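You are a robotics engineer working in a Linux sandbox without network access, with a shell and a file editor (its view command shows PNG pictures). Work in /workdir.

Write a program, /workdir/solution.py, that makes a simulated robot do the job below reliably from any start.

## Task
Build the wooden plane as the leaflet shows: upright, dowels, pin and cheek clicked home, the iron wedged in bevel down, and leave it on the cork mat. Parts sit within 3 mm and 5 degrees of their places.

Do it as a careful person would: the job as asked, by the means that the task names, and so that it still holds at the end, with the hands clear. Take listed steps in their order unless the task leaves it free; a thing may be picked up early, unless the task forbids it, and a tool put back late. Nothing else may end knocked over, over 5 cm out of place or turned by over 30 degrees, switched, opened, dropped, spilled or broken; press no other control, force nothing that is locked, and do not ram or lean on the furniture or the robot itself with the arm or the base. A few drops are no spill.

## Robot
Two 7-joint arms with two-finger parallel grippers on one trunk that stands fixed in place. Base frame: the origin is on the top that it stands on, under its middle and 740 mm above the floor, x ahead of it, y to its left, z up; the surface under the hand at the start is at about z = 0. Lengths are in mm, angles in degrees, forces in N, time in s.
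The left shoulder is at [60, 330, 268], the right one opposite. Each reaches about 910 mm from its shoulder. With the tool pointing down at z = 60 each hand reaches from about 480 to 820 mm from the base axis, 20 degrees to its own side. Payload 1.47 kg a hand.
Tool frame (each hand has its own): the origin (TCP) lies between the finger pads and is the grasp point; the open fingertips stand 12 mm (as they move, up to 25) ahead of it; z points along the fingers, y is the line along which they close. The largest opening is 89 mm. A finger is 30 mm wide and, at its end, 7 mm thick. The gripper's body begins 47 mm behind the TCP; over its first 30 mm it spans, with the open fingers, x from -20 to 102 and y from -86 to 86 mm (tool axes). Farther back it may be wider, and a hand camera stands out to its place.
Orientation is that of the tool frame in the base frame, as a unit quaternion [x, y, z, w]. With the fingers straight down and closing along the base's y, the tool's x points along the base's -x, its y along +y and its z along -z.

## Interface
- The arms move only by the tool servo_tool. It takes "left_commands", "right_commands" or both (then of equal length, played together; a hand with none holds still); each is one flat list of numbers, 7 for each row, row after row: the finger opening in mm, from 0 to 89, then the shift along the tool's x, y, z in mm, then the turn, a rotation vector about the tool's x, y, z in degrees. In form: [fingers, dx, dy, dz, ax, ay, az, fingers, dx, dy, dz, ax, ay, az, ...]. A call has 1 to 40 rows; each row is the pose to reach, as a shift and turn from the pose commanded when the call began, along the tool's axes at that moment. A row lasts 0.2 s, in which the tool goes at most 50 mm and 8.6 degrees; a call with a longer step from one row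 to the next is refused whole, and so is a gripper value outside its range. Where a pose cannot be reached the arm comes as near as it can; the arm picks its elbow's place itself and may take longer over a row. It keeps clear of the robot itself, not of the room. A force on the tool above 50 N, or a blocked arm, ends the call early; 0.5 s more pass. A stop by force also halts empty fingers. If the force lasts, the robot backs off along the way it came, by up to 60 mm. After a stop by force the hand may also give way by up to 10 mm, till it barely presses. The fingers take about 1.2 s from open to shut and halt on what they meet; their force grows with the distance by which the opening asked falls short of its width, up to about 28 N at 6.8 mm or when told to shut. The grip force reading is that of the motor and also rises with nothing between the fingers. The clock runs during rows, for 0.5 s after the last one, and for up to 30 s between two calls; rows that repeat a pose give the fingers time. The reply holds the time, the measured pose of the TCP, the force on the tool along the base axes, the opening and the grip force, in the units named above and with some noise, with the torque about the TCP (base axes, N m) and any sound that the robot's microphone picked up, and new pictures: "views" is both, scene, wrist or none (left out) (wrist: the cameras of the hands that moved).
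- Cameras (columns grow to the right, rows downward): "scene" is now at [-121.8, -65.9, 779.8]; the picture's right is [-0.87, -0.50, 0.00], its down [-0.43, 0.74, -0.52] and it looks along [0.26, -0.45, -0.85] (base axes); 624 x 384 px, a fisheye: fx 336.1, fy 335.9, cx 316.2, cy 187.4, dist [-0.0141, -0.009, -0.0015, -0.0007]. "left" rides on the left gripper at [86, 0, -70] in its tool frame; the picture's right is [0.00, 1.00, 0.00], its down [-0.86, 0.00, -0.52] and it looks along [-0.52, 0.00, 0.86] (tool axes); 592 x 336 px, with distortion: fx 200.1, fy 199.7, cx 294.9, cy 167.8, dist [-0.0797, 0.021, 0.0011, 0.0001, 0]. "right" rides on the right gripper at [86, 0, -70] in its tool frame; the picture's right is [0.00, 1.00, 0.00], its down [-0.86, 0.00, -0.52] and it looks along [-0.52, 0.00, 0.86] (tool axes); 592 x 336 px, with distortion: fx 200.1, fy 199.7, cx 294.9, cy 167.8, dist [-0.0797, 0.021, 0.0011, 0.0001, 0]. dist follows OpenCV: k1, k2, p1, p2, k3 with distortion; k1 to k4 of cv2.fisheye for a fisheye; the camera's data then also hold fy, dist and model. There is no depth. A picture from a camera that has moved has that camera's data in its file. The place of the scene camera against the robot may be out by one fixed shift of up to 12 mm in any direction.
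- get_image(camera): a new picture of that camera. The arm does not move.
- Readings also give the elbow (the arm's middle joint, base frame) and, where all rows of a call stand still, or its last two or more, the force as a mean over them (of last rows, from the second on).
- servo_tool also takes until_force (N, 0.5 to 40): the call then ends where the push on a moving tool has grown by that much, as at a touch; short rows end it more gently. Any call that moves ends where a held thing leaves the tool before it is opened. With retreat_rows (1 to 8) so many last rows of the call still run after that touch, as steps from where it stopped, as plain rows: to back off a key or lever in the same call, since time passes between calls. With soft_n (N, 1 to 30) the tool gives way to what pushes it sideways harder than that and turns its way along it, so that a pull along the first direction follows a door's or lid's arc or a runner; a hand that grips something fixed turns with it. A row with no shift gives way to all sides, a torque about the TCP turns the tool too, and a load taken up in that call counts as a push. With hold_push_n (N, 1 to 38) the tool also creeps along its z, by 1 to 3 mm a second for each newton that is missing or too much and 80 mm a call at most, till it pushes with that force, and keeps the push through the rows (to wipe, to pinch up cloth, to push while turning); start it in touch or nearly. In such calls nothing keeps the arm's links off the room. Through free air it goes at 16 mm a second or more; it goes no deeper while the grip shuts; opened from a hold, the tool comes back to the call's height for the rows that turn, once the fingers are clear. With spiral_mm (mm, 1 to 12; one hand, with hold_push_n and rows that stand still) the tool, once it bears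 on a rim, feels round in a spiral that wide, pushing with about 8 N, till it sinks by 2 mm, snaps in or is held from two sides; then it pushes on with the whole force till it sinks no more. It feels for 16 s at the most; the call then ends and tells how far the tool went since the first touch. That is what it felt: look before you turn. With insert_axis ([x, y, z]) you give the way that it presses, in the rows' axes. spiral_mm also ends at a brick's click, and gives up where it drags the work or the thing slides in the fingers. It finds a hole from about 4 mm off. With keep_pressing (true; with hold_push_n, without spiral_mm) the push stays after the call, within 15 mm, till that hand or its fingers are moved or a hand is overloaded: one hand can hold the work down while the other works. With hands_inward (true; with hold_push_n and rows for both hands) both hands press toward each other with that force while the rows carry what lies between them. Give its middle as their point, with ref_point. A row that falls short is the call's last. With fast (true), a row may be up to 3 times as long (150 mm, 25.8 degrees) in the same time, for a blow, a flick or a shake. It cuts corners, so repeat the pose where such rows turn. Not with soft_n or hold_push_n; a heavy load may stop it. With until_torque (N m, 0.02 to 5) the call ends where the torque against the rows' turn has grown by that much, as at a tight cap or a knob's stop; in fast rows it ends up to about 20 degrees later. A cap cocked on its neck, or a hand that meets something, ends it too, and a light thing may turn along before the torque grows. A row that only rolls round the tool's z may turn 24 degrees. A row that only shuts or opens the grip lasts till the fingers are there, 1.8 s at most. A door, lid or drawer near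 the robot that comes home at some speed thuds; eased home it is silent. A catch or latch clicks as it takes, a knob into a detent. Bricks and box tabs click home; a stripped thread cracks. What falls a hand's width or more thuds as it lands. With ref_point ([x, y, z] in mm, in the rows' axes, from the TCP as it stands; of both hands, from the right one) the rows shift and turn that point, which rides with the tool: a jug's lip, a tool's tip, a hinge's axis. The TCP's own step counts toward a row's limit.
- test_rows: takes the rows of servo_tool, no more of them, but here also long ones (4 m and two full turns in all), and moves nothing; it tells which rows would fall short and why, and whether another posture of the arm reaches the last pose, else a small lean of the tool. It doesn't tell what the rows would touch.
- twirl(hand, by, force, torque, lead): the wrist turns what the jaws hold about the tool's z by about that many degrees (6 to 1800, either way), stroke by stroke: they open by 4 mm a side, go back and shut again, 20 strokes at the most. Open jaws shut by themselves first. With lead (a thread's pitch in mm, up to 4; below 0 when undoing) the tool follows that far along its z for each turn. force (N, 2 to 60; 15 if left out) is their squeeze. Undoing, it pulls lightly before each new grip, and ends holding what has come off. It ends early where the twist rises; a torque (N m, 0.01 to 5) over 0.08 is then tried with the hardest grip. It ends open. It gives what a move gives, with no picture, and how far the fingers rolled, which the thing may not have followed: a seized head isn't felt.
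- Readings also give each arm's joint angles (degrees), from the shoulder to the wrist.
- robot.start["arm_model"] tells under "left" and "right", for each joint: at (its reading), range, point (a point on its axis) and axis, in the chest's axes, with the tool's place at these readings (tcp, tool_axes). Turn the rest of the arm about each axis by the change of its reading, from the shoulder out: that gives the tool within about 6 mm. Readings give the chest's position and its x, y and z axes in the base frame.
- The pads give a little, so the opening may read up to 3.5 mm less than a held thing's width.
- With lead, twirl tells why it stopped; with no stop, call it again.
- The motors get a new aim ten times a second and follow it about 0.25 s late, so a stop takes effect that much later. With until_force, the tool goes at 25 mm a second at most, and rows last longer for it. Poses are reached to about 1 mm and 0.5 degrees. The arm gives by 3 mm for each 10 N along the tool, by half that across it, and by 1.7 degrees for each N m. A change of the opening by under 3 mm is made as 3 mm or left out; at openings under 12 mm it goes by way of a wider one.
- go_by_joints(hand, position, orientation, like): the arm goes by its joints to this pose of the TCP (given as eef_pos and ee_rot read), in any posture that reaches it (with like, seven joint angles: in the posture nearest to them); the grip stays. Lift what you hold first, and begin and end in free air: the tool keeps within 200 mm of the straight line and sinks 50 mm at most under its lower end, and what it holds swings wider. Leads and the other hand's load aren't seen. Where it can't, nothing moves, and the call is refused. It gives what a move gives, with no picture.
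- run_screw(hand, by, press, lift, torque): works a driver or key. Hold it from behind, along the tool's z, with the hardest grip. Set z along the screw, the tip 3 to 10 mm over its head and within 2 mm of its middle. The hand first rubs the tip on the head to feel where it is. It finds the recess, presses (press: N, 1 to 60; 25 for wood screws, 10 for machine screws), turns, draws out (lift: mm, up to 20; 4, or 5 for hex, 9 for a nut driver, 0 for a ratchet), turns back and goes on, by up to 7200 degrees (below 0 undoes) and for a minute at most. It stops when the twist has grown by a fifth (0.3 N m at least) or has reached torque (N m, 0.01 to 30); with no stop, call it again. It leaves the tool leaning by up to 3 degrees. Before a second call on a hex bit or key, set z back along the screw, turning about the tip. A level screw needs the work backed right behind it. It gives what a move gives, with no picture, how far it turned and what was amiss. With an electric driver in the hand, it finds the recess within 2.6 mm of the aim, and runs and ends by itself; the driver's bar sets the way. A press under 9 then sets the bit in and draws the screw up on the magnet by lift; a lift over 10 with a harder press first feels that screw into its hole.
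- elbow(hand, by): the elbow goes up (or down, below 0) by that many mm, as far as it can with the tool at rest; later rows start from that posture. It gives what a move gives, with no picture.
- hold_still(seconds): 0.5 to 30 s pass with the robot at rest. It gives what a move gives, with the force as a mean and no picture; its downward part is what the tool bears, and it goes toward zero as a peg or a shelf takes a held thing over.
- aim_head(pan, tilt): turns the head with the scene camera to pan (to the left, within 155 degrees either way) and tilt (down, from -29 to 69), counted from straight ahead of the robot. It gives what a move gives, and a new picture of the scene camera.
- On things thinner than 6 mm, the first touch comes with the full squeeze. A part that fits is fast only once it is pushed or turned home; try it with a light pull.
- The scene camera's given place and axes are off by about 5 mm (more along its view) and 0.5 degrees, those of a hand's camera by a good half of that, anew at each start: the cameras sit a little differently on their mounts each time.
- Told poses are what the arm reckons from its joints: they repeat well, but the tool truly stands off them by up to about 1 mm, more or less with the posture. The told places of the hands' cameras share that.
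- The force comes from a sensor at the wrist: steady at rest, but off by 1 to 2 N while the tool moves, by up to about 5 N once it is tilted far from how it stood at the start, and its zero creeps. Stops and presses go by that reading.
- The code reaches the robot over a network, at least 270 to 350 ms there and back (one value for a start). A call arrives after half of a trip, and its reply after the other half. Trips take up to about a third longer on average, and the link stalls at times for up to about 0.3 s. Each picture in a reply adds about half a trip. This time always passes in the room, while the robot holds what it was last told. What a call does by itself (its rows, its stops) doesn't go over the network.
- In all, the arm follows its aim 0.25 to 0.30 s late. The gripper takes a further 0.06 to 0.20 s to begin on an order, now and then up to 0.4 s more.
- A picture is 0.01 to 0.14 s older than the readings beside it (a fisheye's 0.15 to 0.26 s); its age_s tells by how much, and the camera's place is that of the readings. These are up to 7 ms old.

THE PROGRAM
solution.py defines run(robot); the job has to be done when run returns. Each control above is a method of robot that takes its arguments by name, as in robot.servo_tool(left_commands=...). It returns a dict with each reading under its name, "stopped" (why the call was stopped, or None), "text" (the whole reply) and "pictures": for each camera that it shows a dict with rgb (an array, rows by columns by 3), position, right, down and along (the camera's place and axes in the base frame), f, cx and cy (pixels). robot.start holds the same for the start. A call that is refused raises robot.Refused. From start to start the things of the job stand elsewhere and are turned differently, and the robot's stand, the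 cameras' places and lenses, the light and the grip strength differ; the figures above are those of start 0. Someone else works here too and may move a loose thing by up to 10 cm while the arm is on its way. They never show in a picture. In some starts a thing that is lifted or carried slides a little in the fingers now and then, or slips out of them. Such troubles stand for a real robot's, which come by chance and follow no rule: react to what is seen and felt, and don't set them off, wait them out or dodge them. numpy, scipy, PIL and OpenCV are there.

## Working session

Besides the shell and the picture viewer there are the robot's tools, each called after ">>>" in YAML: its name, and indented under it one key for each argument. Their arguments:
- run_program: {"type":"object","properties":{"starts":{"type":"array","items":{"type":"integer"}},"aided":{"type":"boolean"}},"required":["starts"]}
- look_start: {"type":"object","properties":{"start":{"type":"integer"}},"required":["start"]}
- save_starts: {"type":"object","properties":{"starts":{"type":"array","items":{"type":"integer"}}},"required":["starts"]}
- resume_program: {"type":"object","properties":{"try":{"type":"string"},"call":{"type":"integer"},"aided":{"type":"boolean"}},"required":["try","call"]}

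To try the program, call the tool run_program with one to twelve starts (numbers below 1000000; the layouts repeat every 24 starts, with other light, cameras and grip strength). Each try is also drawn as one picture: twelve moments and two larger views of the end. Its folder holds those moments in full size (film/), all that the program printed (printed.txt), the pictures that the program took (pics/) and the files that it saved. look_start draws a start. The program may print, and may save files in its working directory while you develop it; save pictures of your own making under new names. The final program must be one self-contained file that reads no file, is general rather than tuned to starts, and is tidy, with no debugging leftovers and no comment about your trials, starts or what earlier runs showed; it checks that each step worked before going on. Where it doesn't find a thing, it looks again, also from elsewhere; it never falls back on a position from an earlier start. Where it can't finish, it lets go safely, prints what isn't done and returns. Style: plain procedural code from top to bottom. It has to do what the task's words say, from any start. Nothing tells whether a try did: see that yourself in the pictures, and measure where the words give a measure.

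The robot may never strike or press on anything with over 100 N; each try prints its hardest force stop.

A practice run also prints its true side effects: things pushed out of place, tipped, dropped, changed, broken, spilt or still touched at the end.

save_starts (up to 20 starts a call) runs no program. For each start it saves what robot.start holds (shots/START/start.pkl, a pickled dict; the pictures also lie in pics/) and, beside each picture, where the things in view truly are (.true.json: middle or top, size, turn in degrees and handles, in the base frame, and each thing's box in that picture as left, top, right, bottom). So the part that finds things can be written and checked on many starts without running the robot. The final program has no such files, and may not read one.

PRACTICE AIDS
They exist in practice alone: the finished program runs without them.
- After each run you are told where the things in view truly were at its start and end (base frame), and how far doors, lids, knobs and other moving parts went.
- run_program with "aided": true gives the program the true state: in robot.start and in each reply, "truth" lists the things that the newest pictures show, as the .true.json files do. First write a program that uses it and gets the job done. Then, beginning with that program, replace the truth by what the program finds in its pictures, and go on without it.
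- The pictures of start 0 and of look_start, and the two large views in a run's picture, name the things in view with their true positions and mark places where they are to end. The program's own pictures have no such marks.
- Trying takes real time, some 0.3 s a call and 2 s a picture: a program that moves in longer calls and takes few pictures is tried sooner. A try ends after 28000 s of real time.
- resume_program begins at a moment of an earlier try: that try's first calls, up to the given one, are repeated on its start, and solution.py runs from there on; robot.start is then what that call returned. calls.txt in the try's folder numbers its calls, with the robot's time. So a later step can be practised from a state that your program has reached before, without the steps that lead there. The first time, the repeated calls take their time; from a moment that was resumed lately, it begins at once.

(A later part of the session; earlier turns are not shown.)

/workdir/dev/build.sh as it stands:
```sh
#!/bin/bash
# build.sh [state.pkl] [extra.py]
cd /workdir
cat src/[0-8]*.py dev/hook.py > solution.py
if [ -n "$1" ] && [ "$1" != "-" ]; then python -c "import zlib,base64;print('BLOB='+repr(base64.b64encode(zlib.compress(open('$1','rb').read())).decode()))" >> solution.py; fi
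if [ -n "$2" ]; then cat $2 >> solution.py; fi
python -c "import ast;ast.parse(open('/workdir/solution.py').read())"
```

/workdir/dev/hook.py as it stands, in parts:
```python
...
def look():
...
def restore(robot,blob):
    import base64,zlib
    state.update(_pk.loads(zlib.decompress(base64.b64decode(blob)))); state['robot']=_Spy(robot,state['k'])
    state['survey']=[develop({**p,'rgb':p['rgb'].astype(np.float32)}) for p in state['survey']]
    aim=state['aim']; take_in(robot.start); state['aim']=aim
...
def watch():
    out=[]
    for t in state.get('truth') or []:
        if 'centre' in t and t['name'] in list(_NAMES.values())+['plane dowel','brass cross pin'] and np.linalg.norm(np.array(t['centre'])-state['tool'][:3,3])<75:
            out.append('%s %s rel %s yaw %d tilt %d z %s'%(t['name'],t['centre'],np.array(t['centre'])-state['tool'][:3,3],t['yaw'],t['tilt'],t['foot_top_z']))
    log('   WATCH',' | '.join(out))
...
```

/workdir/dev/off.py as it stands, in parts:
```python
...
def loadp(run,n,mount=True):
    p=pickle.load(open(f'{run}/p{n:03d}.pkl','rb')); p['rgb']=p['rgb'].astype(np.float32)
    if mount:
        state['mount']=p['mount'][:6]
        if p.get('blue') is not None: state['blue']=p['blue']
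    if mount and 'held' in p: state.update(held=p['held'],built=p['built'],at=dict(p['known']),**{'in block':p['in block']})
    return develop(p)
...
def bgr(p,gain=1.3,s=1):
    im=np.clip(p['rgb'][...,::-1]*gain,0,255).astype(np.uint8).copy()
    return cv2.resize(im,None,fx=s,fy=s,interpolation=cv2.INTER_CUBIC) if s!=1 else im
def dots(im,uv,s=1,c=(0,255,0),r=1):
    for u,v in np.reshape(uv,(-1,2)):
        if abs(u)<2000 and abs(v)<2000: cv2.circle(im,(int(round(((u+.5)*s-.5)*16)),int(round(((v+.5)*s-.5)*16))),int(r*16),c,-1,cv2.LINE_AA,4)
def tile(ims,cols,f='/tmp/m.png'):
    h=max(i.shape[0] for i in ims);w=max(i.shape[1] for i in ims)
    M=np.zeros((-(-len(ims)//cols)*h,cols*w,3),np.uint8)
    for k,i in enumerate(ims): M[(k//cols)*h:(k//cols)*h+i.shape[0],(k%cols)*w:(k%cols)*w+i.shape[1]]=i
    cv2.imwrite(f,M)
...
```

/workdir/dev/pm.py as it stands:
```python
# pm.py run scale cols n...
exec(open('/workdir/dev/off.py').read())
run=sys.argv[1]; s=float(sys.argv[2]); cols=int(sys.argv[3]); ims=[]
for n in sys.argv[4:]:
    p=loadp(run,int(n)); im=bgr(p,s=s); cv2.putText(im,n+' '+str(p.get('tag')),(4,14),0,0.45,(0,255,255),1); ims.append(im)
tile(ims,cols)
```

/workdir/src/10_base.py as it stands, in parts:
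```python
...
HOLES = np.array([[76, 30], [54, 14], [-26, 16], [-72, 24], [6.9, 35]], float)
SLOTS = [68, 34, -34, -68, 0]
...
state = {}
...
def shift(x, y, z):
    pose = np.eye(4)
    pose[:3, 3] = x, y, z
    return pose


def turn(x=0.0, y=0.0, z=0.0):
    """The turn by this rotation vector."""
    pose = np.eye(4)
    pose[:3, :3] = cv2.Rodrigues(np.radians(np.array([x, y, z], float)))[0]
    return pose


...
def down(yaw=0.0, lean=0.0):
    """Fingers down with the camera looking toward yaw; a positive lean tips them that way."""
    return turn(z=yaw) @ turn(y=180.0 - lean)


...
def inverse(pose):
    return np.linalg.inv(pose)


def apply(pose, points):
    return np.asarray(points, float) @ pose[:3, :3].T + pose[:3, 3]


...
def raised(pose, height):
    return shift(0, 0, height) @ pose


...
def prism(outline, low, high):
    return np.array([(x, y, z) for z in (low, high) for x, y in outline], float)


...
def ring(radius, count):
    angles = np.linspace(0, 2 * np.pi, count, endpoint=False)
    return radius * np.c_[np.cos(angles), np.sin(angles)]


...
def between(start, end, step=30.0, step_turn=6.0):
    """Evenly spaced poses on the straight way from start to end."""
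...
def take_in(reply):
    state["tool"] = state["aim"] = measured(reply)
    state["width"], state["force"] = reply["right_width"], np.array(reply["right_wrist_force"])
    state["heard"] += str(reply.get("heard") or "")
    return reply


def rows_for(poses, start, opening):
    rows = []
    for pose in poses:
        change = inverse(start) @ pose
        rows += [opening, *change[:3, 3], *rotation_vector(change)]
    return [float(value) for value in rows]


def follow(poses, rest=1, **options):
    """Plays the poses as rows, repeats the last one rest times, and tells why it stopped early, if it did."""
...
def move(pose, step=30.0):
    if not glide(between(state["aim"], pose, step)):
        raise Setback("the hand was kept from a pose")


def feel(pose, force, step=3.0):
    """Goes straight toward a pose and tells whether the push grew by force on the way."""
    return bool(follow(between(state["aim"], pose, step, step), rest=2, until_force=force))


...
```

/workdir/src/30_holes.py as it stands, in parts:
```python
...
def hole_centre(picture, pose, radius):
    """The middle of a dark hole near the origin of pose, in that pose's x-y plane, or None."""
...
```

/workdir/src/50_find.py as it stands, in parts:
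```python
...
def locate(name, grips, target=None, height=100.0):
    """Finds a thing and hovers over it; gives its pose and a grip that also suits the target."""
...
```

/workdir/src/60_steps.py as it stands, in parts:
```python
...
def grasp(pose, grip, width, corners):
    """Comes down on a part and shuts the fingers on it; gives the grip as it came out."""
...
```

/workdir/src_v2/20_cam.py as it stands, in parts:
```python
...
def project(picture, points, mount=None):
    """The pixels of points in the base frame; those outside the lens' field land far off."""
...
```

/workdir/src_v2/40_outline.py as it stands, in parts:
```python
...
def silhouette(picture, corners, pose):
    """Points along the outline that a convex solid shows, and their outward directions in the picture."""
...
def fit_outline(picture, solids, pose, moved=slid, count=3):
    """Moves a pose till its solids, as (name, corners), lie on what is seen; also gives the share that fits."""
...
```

```bash
cd /workdir && for s in 0 7 8; do grep -B3 -m1 'SETBACK' runs/029_start$s/log.txt | cut -c1-200; done; for s in 5 9; do echo; grep -B5 -A4 DROPPED runs/029_start$s/log.txt | cut -c1-420; done; echo; awk '/STEP 4/{f=1} /STEP 5/{f=0} f' runs/029_start6/log.txt | grep -E 'feed \[|found|WATCH|misses' | awk '{printf "%s;", $0}' | sed 's/   feed//g; s/depth//g; s/  */ /g'
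```

```text
   feed [0.7  1.21 0.  ] depth 3.3
236 feel<fit_wood {'until_force': 30} t451 [269.0, -350.5, 75.8] F [-5.4, 2.8, 27.2] w 52.0 q 16 -41 -54 172 -13 48 73  {'heard': 'snap'}
   seat -4.5
==== SETBACK it did not come down on its seat
   feed [-0.7   1.21  0.  ] depth 4.8
237 feel<fit_wood {'until_force': 30} t465 [272.8, -338.0, 71.9] F [-6.0, -0.5, 22.9] w 52.1 q 1 -39 -5 178 -6 40 92  {'heard': 'snap'}
   seat -5.1
==== SETBACK it did not come down on its seat
   feed [0. 0. 0.] depth 4.0
242 feel<fit_wood {'until_force': 30} t464 [267.7, -331.2, 71.8] F [-6.6, -0.1, 22.4] w 52.0 q 18 -44 -28 178 -28 45 108  {'heard': 'snap'}
   seat -4.1
==== SETBACK it did not come down on its seat

   found toe [  4.06 -82.68   0.  ] -76.08 ERR [-0.91 -0.12] -0.1
197 move<grasp<fit_wood  t375 [43.6, -133.4, 99.4] F [0.4, -0.1, -1.3] w 67.9 q 59 -47 41 169 29 63 147  
198 feel<grasp<fit_wood {'until_force': 8} t380 [43.5, -133.1, 44.3] F [0.3, -0.3, -0.5] w 67.9 q 59 -31 46 172 31 45 150  
199 set_fingers<grasp<fit_wood  t382 [43.6, -133.0, 44.4] F [0.4, 0.0, -0.2] w 52.1 q 59 -31 46 172 31 45 150  
200 move<fit_wood  t384 [43.7, -133.4, 105.1] F [0.1, -0.1, -1.4] w 40.1 q 62 -47 38 169 27 64 148 stopped in row 5 : the held thing left the tool; the commanded pose is now the measured one 
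   DROPPED [  4.06 -82.88  61.19]
==== SETBACK the part slipped out of the fingers
201 move  t385 [43.7, -133.6, 145.1] F [0.3, -0.1, -0.9] w 88.8 q 61 -52 34 165 24 73 148  
   look 36 run<<module>
   ALL toe block [44.0, -132.0, 20.0] yaw -71 tilt 0 z [0.0, 40.0]

   found heel [ 147.61 -162.76    0.  ] -87.88 ERR [ 1.2  -0.32] 0.1
176 move<grasp<fit_wood  t352 [172.0, -102.9, 101.1] F [0.0, 0.5, 0.2] w 67.9 q 66 -10 4 150 -8 64 -16  
177 feel<grasp<fit_wood {'until_force': 8} t358 [171.9, -102.9, 46.0] F [0.0, 0.6, 0.2] w 67.9 q 65 -1 4 152 -10 53 -13  
178 set_fingers<grasp<fit_wood  t360 [171.9, -102.7, 46.1] F [0.2, 0.8, 0.8] w 52.1 q 65 -1 4 152 -10 53 -13  
179 move<fit_wood  t362 [172.0, -103.0, 126.0] F [0.1, 0.6, 0.4] w 40.0 q 69 -14 1 148 -8 69 -16 stopped in row 7 : the held thing left the tool; the commanded pose is now the measured one 
   DROPPED [ 147.43 -162.71   79.89]
==== SETBACK the part slipped out of the fingers
180 move  t363 [172.1, -103.3, 165.7] F [0.0, 0.4, 0.1] w 88.7 q 69 -18 1 145 -8 76 -17  
   look 31 run<<module>
   ALL heel block [170.0, -120.0, 20.0] yaw -103 tilt 0 z [0.0, 40.0] | dowel block [288.0, -107.0, 12.0] yaw -105 tilt 0 z [0.0, 24.0]

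 hole misses [-0.35 -0.11]; found block [ 245.76 -102.11 0. ] -77.29 ERR [-0.24 -0.11] -0.3; hole misses [-0.3 0.34 -0.16 0.28 -0.29 0.22]; found body [ 236.69 -331.81 4. ] -88.69 ERR [-0.32 0.78] 0.3; WATCH plane dowel [252.0, -305.0, 66.0] rel [ 0.6 0.8 -27.6] yaw -89 tilt 0 z [39.0, 94.0]; [0. 0. 0.] 0.1; [1.4 0. 0. ] 0.0; [0.7 1.21 0. ] 0.3; [-0.7 1.21 0. ] 0.2; [-1.4 0. 0. ] 0.2; [-0.7 -1.21 0. ] 0.2; [ 0.7 -1.21 0. ] 0.2; [2.7 0. 0. ] 0.3; [2.34 1.35 0. ] 0.2; [1.35 2.34 0. ] 0.2; [0. 2.7 0. ] 0.0; [-1.35 2.34 0. ] 0.3; [-2.34 1.35 0. ] 0.4; [-2.7 0. 0. ] 0.1; [-2.34 -1.35 0. ] 0.1; [-1.35 -2.34 0. ] 0.2; [-0. -2.7 0. ] 0.2; [ 1.35 -2.34 0. ] 0.2; [ 2.34 -1.35 0. ] 0.3; [0. 0. 0.] -4.0; [1.4 0. 0. ] -4.2; [0.7 1.21 0. ] 5.0; hole misses [-0.18 -0.19]; found block [ 246.55 -101.43 0. ] -77.21 ERR [-0.45 -0.43] -0.2; hole misses [-0.22 0.61 -0.23 0.64 -0.34 0.69]; found body [ 237.91 -333.63 4. ] -88.12 ERR [-0.1 0.22] -0.1; WATCH plane dowel [254.0, -307.0, 67.0] rel [ 0.1 0.1 -28.8] yaw -103 tilt 0 z [40.0, 95.0]; [0. 0. 0.] 0.2; [1.4 0. 0. ] 0.3; [0.7 1.21 0. ] 0.2; [-0.7 1.21 0. ] 1.8; [-0.7 1.21 0. ] 4.0;
```

```bash
cd /workdir && cat > /tmp/a.py <<'EOF'
exec(open('/workdir/dev/off.py').read())
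import re
ims=[]
def log(*a): pass
for run in sorted(glob.glob('runs/029_start*')):
    L=open(run+'/log.txt').read().split('\n')
    for i,l in enumerate(L):
        m=re.match(r'   look (\d+) fit_rod<run',l)
        if not m: continue
        n=int(m.group(1)); p=loadp(run,n); number=p['step']-2
        feeds=[]
        for l2 in L[i+1:]:
            if l2.startswith('   feed'): feeds.append(l2[8:])
            if l2.startswith(('====','== ')): break
        name,width=("pin",10) if number==4 else ("dowel",8)
        grip=p['held']['grip']; rod=p['tool']@inverse(grip)
        end=prism(ring(width/2,16),0,12)
        fit,sh=fit_outline(p,[(name,end)],rod,lambda v:shift(v[0],v[1],0),2)
        d=fit[:3,3]-rod[:3,3]
        body=state['at']['body']; hole=body@shift(*HOLES[number],9)
        h=hole_centre(p,hole,4.5)
        dh=(h-hole[:3,3])[:2] if h is not None else np.array([np.nan]*2)
        print(run[-6:],number,'tip',d[:2],'%.2f'%sh,'hole',dh,'=> aim',dh-d[:2],'| tool-seat',(rod[:3,3]-hole[:3,3])[:2],len(feeds),feeds[-1])
        if len(ims)<15:
            im=bgr(p,s=4); pts,_=silhouette(p,end,fit); dots(im,project(p,apply(fit,pts)),4,r=1.5)
            if h is not None: dots(im,project(p,h+np.c_[ring(4.5,16),np.zeros(16)]),4,(255,0,255),1.5)
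            u,v=(project(p,rod[:3,3])*4).astype(int); ims.append(im[v-160:v+160,u-140:u+140])
tile(ims,5)
EOF
python /tmp/a.py
```

```text
start0 0 tip [0. 0.] 0.00 hole [ 0.07 -0.08] => aim [ 0.07 -0.08] | tool-seat [0.54 0.13] 1 [0. 0. 0.] depth 4.7
start0 1 tip [0. 0.] 0.00 hole [ 0.49 -0.19] => aim [ 0.49 -0.19] | tool-seat [-0.13 -0.12] 1 [0. 0. 0.] depth 4.8
start0 2 tip [-0.13 -2.07] 0.95 hole [ 0.19 -0.59] => aim [0.33 1.48] | tool-seat [-0.28 -0.09] 1 [0. 0. 0.] depth 4.4
start0 3 tip [-0.3  -1.54] 0.80 hole [ 0.32 -0.26] => aim [0.62 1.29] | tool-seat [ 0.08 -0.55] 1 [0. 0. 0.] depth 4.5
start0 4 tip [0. 0.] 0.00 hole [ 0.03 -0.21] => aim [ 0.03 -0.21] | tool-seat [ 0.18 -0.16] 1 [0. 0. 0.] depth 4.9
start5 0 tip [0. 0.] 0.00 hole [ 0.23 -0.32] => aim [ 0.23 -0.32] | tool-seat [0.27 0.31] 1 [0. 0. 0.] depth 4.7
start5 1 tip [0. 0.] 0.00 hole [-0.18 -0.36] => aim [-0.18 -0.36] | tool-seat [0.11 0.28] 1 [0. 0. 0.] depth 4.6
start5 2 tip [-0.92 -2.89] 0.95 hole [ 0.02 -0.24] => aim [0.94 2.65] | tool-seat [0.55 0.29] 1 [0. 0. 0.] depth 4.5
start5 3 tip [-0.81 -2.31] 0.90 hole [ 0.12 -0.29] => aim [0.93 2.02] | tool-seat [ 0.48 -0.  ] 1 [0. 0. 0.] depth 4.1
start5 4 tip [0. 0.] 0.00 hole [ 0.3  -0.48] => aim [ 0.3  -0.48] | tool-seat [0.23 0.05] 1 [0. 0. 0.] depth 4.5
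start6 0 tip [0. 0.] 0.00 hole [-0.27  0.09] => aim [-0.27  0.09] | tool-seat [-0.44  0.07] 1 [0. 0. 0.] depth 4.3
start6 1 tip [0. 0.] 0.00 hole [-0.14  0.15] => aim [-0.14  0.15] | tool-seat [-0.2  0. ] 1 [0. 0. 0.] depth 4.5
start6 2 tip [ 0.06 -1.2 ] 0.90 hole [-0.01 -0.41] => aim [-0.07  0.79] | tool-seat [-0.62 -0.2 ] 19 [ 2.34 -1.35  0.  ] depth 0.3
start6 2 tip [-0.24 -1.63] 0.91 hole [-0.1  -0.01] => aim [0.14 1.62] | tool-seat [ 1.06 -0.14] 5 [-0.7   1.21  0.  ] depth 4.0
start6 3 tip [-0.13 -0.64] 0.85 hole [-0.59  0.44] => aim [-0.45  1.08] | tool-seat [ 0.45 -0.38] 5 [-1.4  0.   0. ] depth 4.4
start6 4 tip [0. 0.] 0.00 hole [-0.   -0.24] => aim [-0.   -0.24] | tool-seat [ 0.87 -0.77] 4 [-0.7   1.21  0.  ] depth 4.9
start7 0 tip [0. 0.] 0.00 hole [-0.23  0.4 ] => aim [-0.23  0.4 ] | tool-seat [-0.2   0.14] 2 [0. 0. 0.] depth 4.5
start7 1 tip [0. 0.] 0.00 hole [-0.01  0.01] => aim [-0.01  0.01] | tool-seat [-0.15  0.36] 1 [0. 0. 0.] depth 4.5
start7 2 tip [-0.04 -0.3 ] 0.87 hole [-0.32  0.1 ] => aim [-0.28  0.39] | tool-seat [-0.28 -0.08] 1 [0. 0. 0.] depth 4.4
start7 3 tip [-0.33 -1.22] 0.90 hole [-0.17  0.35] => aim [0.16 1.57] | tool-seat [ 0.64 -0.34] 1 [0. 0. 0.] depth 4.6
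start7 4 tip [0. 0.] 0.00 hole [0.02 0.42] => aim [0.02 0.42] | tool-seat [ 0.04 -0.25] 1 [0. 0. 0.] depth 4.4
start8 0 tip [0. 0.] 0.00 hole [ 0.32 -0.22] => aim [ 0.32 -0.22] | tool-seat [-0.47  0.81] 5 [-1.4  0.   0. ] depth 4.7
start8 1 tip [0. 0.] 0.00 hole [-0.03 -0.48] => aim [-0.03 -0.48] | tool-seat [-0.56 -0.54] 1 [0. 0. 0.] depth 4.3
start8 2 tip [ 0.43 -1.69] 0.90 hole [-0.23 -0.3 ] => aim [-0.65  1.4 ] | tool-seat [-0.65  0.01] 1 [0. 0. 0.] depth 4.1
start8 3 tip [ 0.14 -2.44] 0.80 hole [-0.64 -0.56] => aim [-0.79  1.88] | tool-seat [-0.75 -0.89] 2 [0. 0. 0.] depth 4.4
start8 4 tip [0. 0.] 0.00 hole [ 0.16 -0.05] => aim [ 0.16 -0.05] | tool-seat [-0.65 -0.99] 2 [0. 0. 0.] depth 3.8
start9 0 tip [0. 0.] 0.00 hole [-0.09 -0.06] => aim [-0.09 -0.06] | tool-seat [-0.24 -0.31] 1 [0. 0. 0.] depth 5.0
start9 1 tip [0. 0.] 0.00 hole [-0.32 -0.29] => aim [-0.32 -0.29] | tool-seat [-0.36  0.09] 1 [0. 0. 0.] depth 2.5
start9 2 tip [ 0.94 -1.21] 0.91 hole [-0.05  0.03] => aim [-0.98  1.23] | tool-seat [-0.73 -0.29] 2 [0. 0. 0.] depth 4.5
start9 3 tip [ 0.83 -1.65] 0.91 hole [-1.14 -0.01] => aim [-1.97  1.64] | tool-seat [-0.47 -0.78] 6 [-1.4  0.   0. ] depth 4.8
start9 4 tip [0. 0.] 0.00 hole [-0.06  0.09] => aim [-0.06  0.09] | tool-seat [-1.15 -0.45] 1 [0. 0. 0.] depth 4.1
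```

View /tmp/m.png

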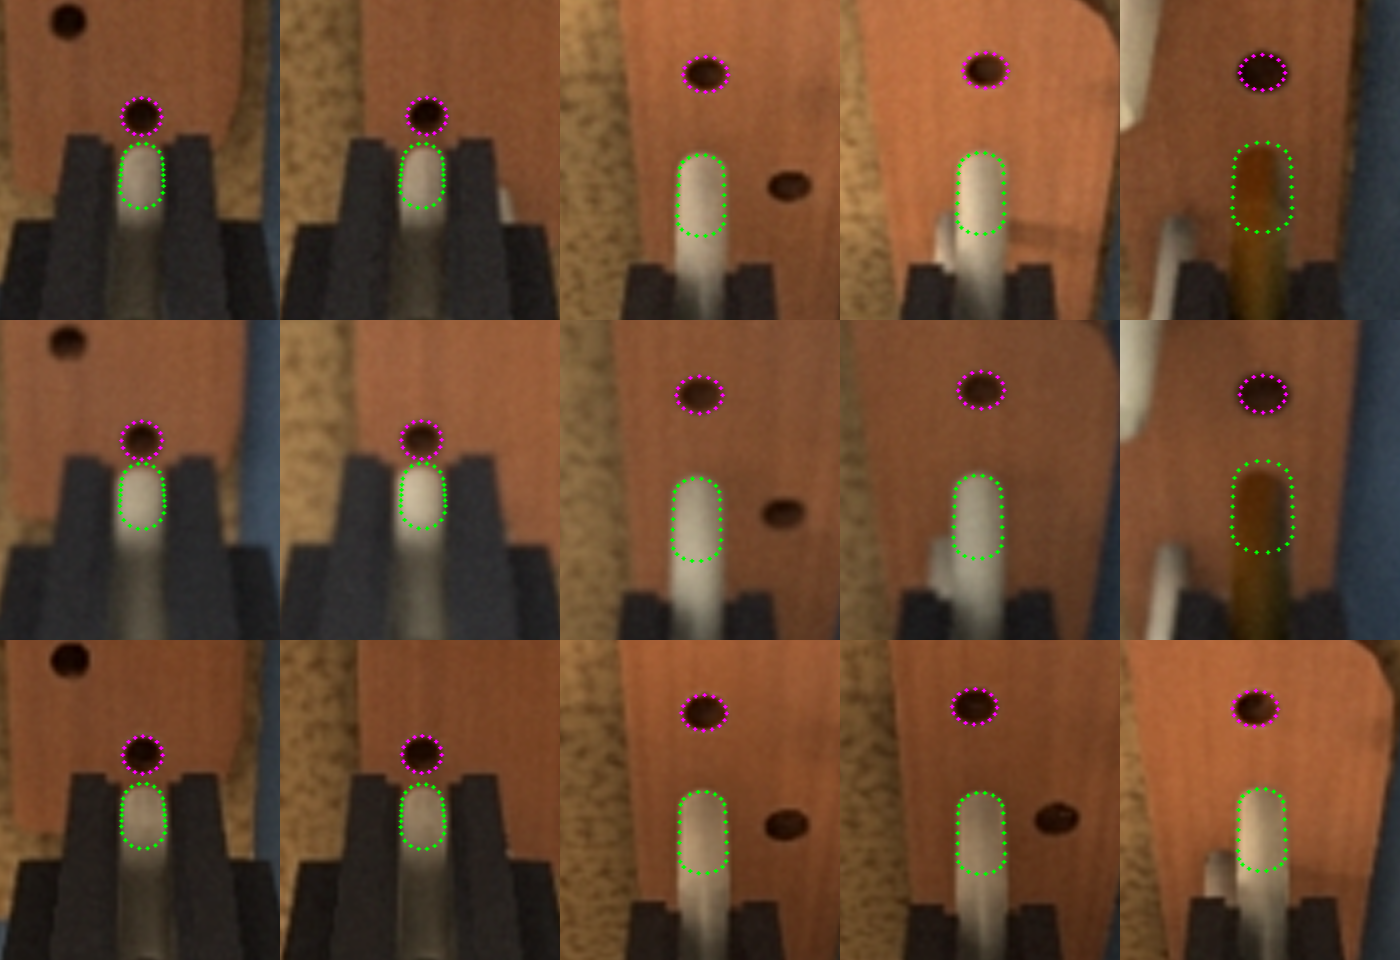

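```bash
cd /workdir && grep -nE 'look [0-9]+ fit_rod<run|== dump' runs/029_start6/log.txt | head -12; awk '/STEP 4/{f=1} f' runs/029_start6/log.txt | grep -B3 -A3 -m1 WATCH | cut -c1-150
cat > /tmp/x.py <<'EOF'
def run(robot):
    restore(robot,BLOB); state['step']=4
    number=2; name,width='dowel',8
    corners = prism(ring(width / 2, 16), 0, 55)
    in_block, in_cheek = shift(SLOTS[number], 0, 8), shift(*HOLES[number], 3)
    hold = shift(0, 0, 55) @ down(0, 15)
    state["opening"] = 89
    block, grip = locate("block", [in_block @ turn(z=yaw) @ hold for yaw in (0, 180)], height=75)
    source = block @ grip @ inverse(hold)
    grip = grasp(source, hold, width, corners)
    move(raised(source @ grip, 72), 10)
    body, _ = locate("body", [in_cheek @ grip], height=75)
    seat = body @ in_cheek @ grip
    hole=(body@shift(*HOLES[number],9))[:3,3]
    def rehole():
        nonlocal hole,seat
        move(raised(seat,32),15)
        h=hole_centre(look(),shift(*hole),4.5)
        d=h-hole; hole=h; seat=shift(*d)@seat
        return d[:2]
    rehole()
    for mode in ('spiral','f12','f5'):
      for off in ((0,0),(2.5,0),(0,2.5),(-2.5,0),(0,-2.5)) if mode=='spiral' else ((0,0),(1,0),(0,1),(-1,0),(0,-1),(1.5,0),(0,1.5),(-1.5,0),(0,-1.5)):
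        place=shift(*off,0)@seat
        move(raised(place,10),6)
        e=(place[:3,3]-state['tool'][:3,3])*[1,1,0]
        move(shift(*e)@raised(place,8),6)
        e2=(state['tool'][:3,3]-place[:3,3])[:2]
        txt=''
        if mode=='spiral':
            ax=state['aim'][:3,:3].T@[0,0,-1.]
            r=take_in(state['robot'].servo_tool(right_commands=rows_for([state['aim']]*3,state['aim'],0),hold_push_n=9,spiral_mm=5,insert_axis=[float(v) for v in ax]))
            txt=str(r['stopped'])[:200]
        else: feel(shift(*e)@raised(place,0.5),int(mode[1:]),1)
        got=state['tool'][:3,3]-seat[:3,3]
        move(raised(state['tool'],12),4)
        log('RES',mode,off,'pre',-e[:2],e2,'end',got[:2],'depth %.1f'%(6-got[2]),'cheek moved',rehole(),txt,state['heard'])
EOF
dev/build.sh runs/029_start6/state_03.pkl /tmp/x.py
```

```text
25:== dump 00 after call 22
45:== dump 01 after call 42
64:   look 15 fit_rod<run
74:== dump 02 after call 63
93:   look 18 fit_rod<run
103:== dump 03 after call 84
122:   look 21 fit_rod<run
218:   look 24 fit_rod<run
239:== dump 04 after call 180
258:   look 27 fit_rod<run
280:== dump 05 after call 209
299:   look 30 fit_rod<run
   found body [ 236.69 -331.81    4.  ] -88.69 ERR [-0.32  0.78] 0.3
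97 move<fit_rod  t190 [251.4, -305.8, 93.6] F [0.2, 0.4, 0.4] w 8.1 q 57 -55 -41 174 -49 72 -34  
   look 21 fit_rod<run
   WATCH plane dowel [252.0, -305.0, 66.0] rel [  0.6   0.8 -27.6] yaw -89 tilt 0 z [39.0, 94.0]
99 move<feed<fit_rod  t192 [254.8, -305.4, 79.4] F [-1.3, 0.9, 17.4] w 8.1 q 57 -52 -44 174 -51 67 -33  
100 move<feed<fit_rod  t194 [252.3, -304.9, 73.5] F [-0.2, 0.7, 17.0] w 7.5 q 57 -50 -45 175 -52 66 -32  
101 feel<feed<fit_rod {'until_force': 5} t196 [252.8, -304.3, 68.0] F [-0.4, 0.8, 2.3] w 7.5 q 57 -48 -46 175 -53 64 -32 TOUCH 
```

```bash
cd /workdir && awk '/STEP 4/{f=1} f' runs/029_start6/log.txt | grep -A14 -m1 WATCH | cut -c1-150; grep -hE ' (move|travel)<' runs/029_*/log.txt | python -c "
import sys,re
for l in sys.stdin:
    F=eval(re.search(r'F (\[.*?\])',l).group(1))
    if sum(f*f for f in F)>36: print(l[:140].rstrip())
"; python dev/pm.py runs/029_start6 1.3 2 20 21
```

```text
   WATCH plane dowel [252.0, -305.0, 66.0] rel [  0.6   0.8 -27.6] yaw -89 tilt 0 z [39.0, 94.0]
99 move<feed<fit_rod  t192 [254.8, -305.4, 79.4] F [-1.3, 0.9, 17.4] w 8.1 q 57 -52 -44 174 -51 67 -33  
100 move<feed<fit_rod  t194 [252.3, -304.9, 73.5] F [-0.2, 0.7, 17.0] w 7.5 q 57 -50 -45 175 -52 66 -32  
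101 feel<feed<fit_rod {'until_force': 5} t196 [252.8, -304.3, 68.0] F [-0.4, 0.8, 2.3] w 7.5 q 57 -48 -46 175 -53 64 -32 TOUCH 
   feed [0. 0. 0.] depth 0.1
102 move<feed<fit_rod  t198 [254.2, -304.8, 72.6] F [0.4, 0.2, 0.0] w 7.5 q 57 -49 -45 174 -52 65 -32  
103 feel<feed<fit_rod {'until_force': 5} t200 [254.5, -304.7, 68.1] F [0.1, -0.2, 2.0] w 7.5 q 57 -47 -46 174 -53 64 -32 TOUCH 
   feed [1.4 0.  0. ] depth 0.0
104 move<feed<fit_rod  t202 [253.5, -303.1, 72.1] F [0.3, 0.4, 0.0] w 7.5 q 57 -48 -44 174 -52 65 -32  
105 feel<feed<fit_rod {'until_force': 5} t204 [253.2, -303.1, 67.8] F [0.2, -0.3, 2.0] w 7.5 q 57 -47 -45 175 -52 63 -32 TOUCH 
   feed [0.7  1.21 0.  ] depth 0.3
106 move<feed<fit_rod  t206 [251.9, -303.7, 72.5] F [0.5, 0.2, 0.1] w 7.5 q 57 -49 -44 175 -51 65 -32  
107 feel<feed<fit_rod {'until_force': 5} t208 [252.2, -303.5, 67.9] F [0.3, 0.0, 1.9] w 7.5 q 57 -47 -45 175 -52 64 -32 TOUCH 
   feed [-0.7   1.21  0.  ] depth 0.2
108 move<feed<fit_rod  t210 [251.1, -305.1, 72.9] F [0.5, 0.3, 0.3] w 7.5 q 56 -49 -44 175 -51 65 -33  
99 move<feed<fit_rod  t192 [254.8, -305.4, 79.4] F [-1.3, 0.9, 17.4] w 8.1 q 57 -52 -44 174 -51 67 -33
100 move<feed<fit_rod  t194 [252.3, -304.9, 73.5] F [-0.2, 0.7, 17.0] w 7.5 q 57 -50 -45 175 -52 66 -32
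```

View /tmp/m.png

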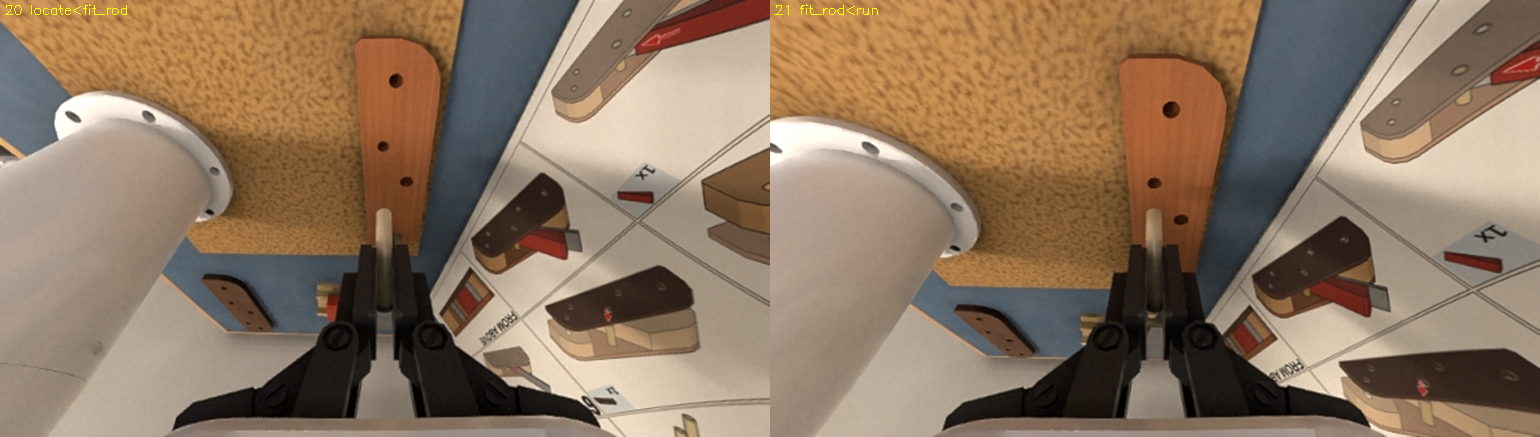

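```bash
cd /workdir && cp /tmp/x.py /tmp/peck_test.py && cat > /tmp/x.py <<'EOF'
def run(robot):
    restore(robot,BLOB); state['step']=4; state['aim']=state['tool']; state['opening']=0; state['robot'].k=98
    a=state['aim']
    look(); watch()
    for dz in (-21,-25):
        follow(between(state['aim'],raised(a,dz),4))
        look(); watch()
EOF
dev/build.sh runs/029_start6/state_03.pkl /tmp/x.py
```

```text
(no output)
```

>>> resume_program:
  try: "029_start6"
  call: 99
  aided: true

```text
start 6: the program ran to its end; ended at 197 s after 5 calls; force stops 0; side effects: wp dowel1 is still touched; picture: runs/030_start6/film.png
truly, at the start (base frame, mm): cork mat top [165.0, -330.0, 4.0], turned -90.0 degrees; cherry plane cheek middle [208.0, -334.0, 9.0], turned -92.0 degrees; heel block middle [161.0, -96.0, 20.0], turned -88.0 degrees; toe block middle [14.0, -115.0, 20.0], turned -85.0 degrees; thick plane iron middle [263.0, -583.0, 18.0], turned -99.0 degrees; plane wedge middle [194.0, -572.0, 21.0], turned -99.0 degrees; walnut plane cheek middle [33.0, -604.0, 5.0], turned -91.0 degrees; wooden plane leaflet middle [438.0, -376.0, 133.0], turned -96.0 degrees; dowel block middle [246.0, -102.0, 12.0], turned -77.0 degrees; raised panel middle [225.0, 108.0, 9.0], turned -90.0 degrees; ribbed rest middle [229.0, -578.0, 8.0], turned -99.0 degrees; raised panel middle [225.0, 200.0, 9.0], turned -90.0 degrees
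truly, at the end (base frame, mm): cork mat top [165.0, -330.0, 4.0], turned -90.0 degrees; cherry plane cheek middle [263.0, -332.0, 8.0], turned -89.0 degrees; heel block middle [161.0, -96.0, 20.0], turned -88.0 degrees; toe block middle [14.0, -115.0, 20.0], turned -85.0 degrees; thick plane iron middle [263.0, -583.0, 18.0], turned -99.0 degrees; plane wedge middle [194.0, -572.0, 21.0], turned -99.0 degrees; plane dowel middle [253.0, -304.0, 35.0], turned -103.0 degrees; plane dowel middle [252.0, -386.0, 35.0], turned -89.0 degrees; plane dowel middle [268.0, -408.0, 35.0], turned -89.0 degrees; walnut plane cheek middle [33.0, -604.0, 5.0], turned -91.0 degrees; wooden plane leaflet middle [438.0, -376.0, 133.0], turned -96.0 degrees; dowel block middle [246.0, -102.0, 12.0], turned -77.0 degrees; ribbed rest middle [229.0, -578.0, 8.0], turned -99.0 degrees; raised panel middle [225.0, 108.0, 9.0], turned -90.0 degrees; panelled door leaflet middle [479.0, 420.0, 133.0], turned -90.0 degrees; raised panel middle [225.0, 200.0, 9.0], turned -90.0 degrees
```

```bash
cd /workdir && cut -c1-330 runs/030_start6/log.txt; ls runs/030_start6/*.pkl; sed -n 96,101p runs/029_start6/calls.txt | cut -c1-200
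```

```text
   look 19 run<<module>
   WATCH plane dowel [254.0, -304.0, 35.0] rel [ -0.4   1.3 -44.5] yaw -104 tilt 6 z [7.0, 62.0]
100   t195 [252.8, -304.8, 59.3] F [-5.5, 1.3, 23.1] w 7.5 q 58 -47 -48 175 -55 62 -31  
   look 20 run<<module>
   WATCH cherry plane cheek [263.0, -332.0, 8.0] rel [ 10.2 -27.2 -51.3] yaw -89 tilt 0 z [4.0, 13.0] | plane dowel [253.0, -303.0, 35.0] rel [  0.2   1.8 -24.3] yaw -103 tilt 7 z [7.0, 62.0]
102   t197 [252.8, -305.1, 54.7] F [-4.8, 0.4, 22.2] w 7.5 q 58 -45 -49 175 -56 60 -31  
   look 21 run<<module>
   WATCH cherry plane cheek [263.0, -332.0, 8.0] rel [ 10.2 -26.9 -46.7] yaw -89 tilt 0 z [4.0, 13.0] | plane dowel [253.0, -304.0, 35.0] rel [  0.2   1.1 -19.7] yaw -103 tilt 7 z [7.0, 62.0]
runs/030_start6/p019.pkl
runs/030_start6/p020.pkl
runs/030_start6/p021.pkl
96 187.8 s get_image
97 189.9 s servo_tool
98 190.2 s get_image
99 192.5 s servo_tool
100 193.7 s servo_tool
101 196.5 s servo_tool
```

```bash
cd /workdir && dev/build.sh runs/029_start7/state_03.pkl /tmp/peck_test.py; grep 'dump 03' runs/029_start7/log.txt
```

```text
== dump 03 after call 85
```

>>> resume_program:
  try: "029_start7"
  call: 85

```text
start 7: the program crashed; ended at 268 s after 34 calls; force stops 0; side effects: wp dowel1 is still touched; picture: runs/031_start7/film.png
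truly, at the start (base frame, mm): cork mat top [165.0, -330.0, 4.0], turned -90.0 degrees; cherry plane cheek middle [224.0, -335.0, 9.0], turned -79.0 degrees; heel block middle [175.0, -120.0, 20.0], turned -105.0 degrees; toe block middle [63.0, -88.0, 20.0], turned -94.0 degrees; thick plane iron middle [277.0, -597.0, 18.0], turned -109.0 degrees; plane wedge middle [211.0, -575.0, 21.0], turned -109.0 degrees; plane dowel middle [271.0, -43.0, 36.0], turned -92.0 degrees; plane dowel middle [270.0, -77.0, 36.0], turned -92.0 degrees; plane dowel middle [268.0, -145.0, 36.0], turned -92.0 degrees; plane dowel middle [267.0, -179.0, 36.0], turned -92.0 degrees; brass cross pin middle [269.0, -111.0, 36.0], turned -92.0 degrees; walnut plane cheek middle [54.0, -595.0, 5.0], turned -99.0 degrees; dowel block middle [269.0, -111.0, 12.0], turned -92.0 degrees; wooden plane leaflet middle [451.0, -280.0, 133.0], turned -83.0 degrees; ribbed rest middle [244.0, -586.0, 8.0], turned -109.0 degrees; raised panel middle [225.0, 108.0, 9.0], turned -90.0 degrees
truly, at the end (base frame, mm): cork mat top [165.0, -330.0, 4.0], turned -90.0 degrees; cherry plane cheek middle [260.0, -345.0, 9.0], turned -89.0 degrees; heel block middle [175.0, -120.0, 20.0], turned -105.0 degrees; toe block middle [63.0, -88.0, 20.0], turned -94.0 degrees; thick plane iron middle [277.0, -597.0, 18.0], turned -109.0 degrees; plane wedge middle [211.0, -575.0, 21.0], turned -109.0 degrees; plane dowel middle [271.0, -44.0, 36.0], turned -92.0 degrees; plane dowel middle [255.0, -312.0, 67.0], turned -78.0 degrees; plane dowel middle [249.0, -400.0, 35.0], turned -89.0 degrees; plane dowel middle [265.0, -421.0, 35.0], turned 91.0 degrees; brass cross pin middle [269.0, -112.0, 36.0],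 turned -92.0 degrees; walnut plane cheek middle [54.0, -595.0, 5.0], turned -99.0 degrees; wooden plane leaflet middle [451.0, -280.0, 133.0], turned -83.0 degrees; dowel block middle [269.0, -112.0, 12.0], turned -92.0 degrees; ribbed rest middle [244.0, -586.0, 8.0], turned -109.0 degrees; panelled door leaflet middle [479.0, 420.0, 133.0], turned -90.0 degrees
Traceback (most recent call last):
  File "solution.py", line 1223, in run
    log('RES',mode,off,'pre',-e[:2],e2,'end',got[:2],'depth %.1f'%(6-got[2]),'cheek moved',rehole(),txt,state['heard'])
                                                                                           ~~~~~~^^
  File "solution.py", line 1205, in rehole
    d=h-hole; hole=h; seat=shift(*d)@seat
      ~^~~~~
TypeError: unsupported operand type(s) for -: 'NoneType' and 'float'
```

```bash
cd /workdir && grep RES runs/031_start7/log.txt | cut -c1-330
```

```text
RES spiral (0, 0) pre [-0.32 -0.71] [0.28 0.29] end [ 6.28 -1.11] depth 5.2 cheek moved [ 3.9  -3.59] None snap
RES spiral (2.5, 0) pre [-0.12 -0.42] [0.28 0.68] end [-2.02  1.08] depth 5.1 cheek moved [-2.27  0.7 ] stopped in row 3 (right hand): it sank and bears again, or is held from two sides; the commanded pose is now the measured one snap
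```

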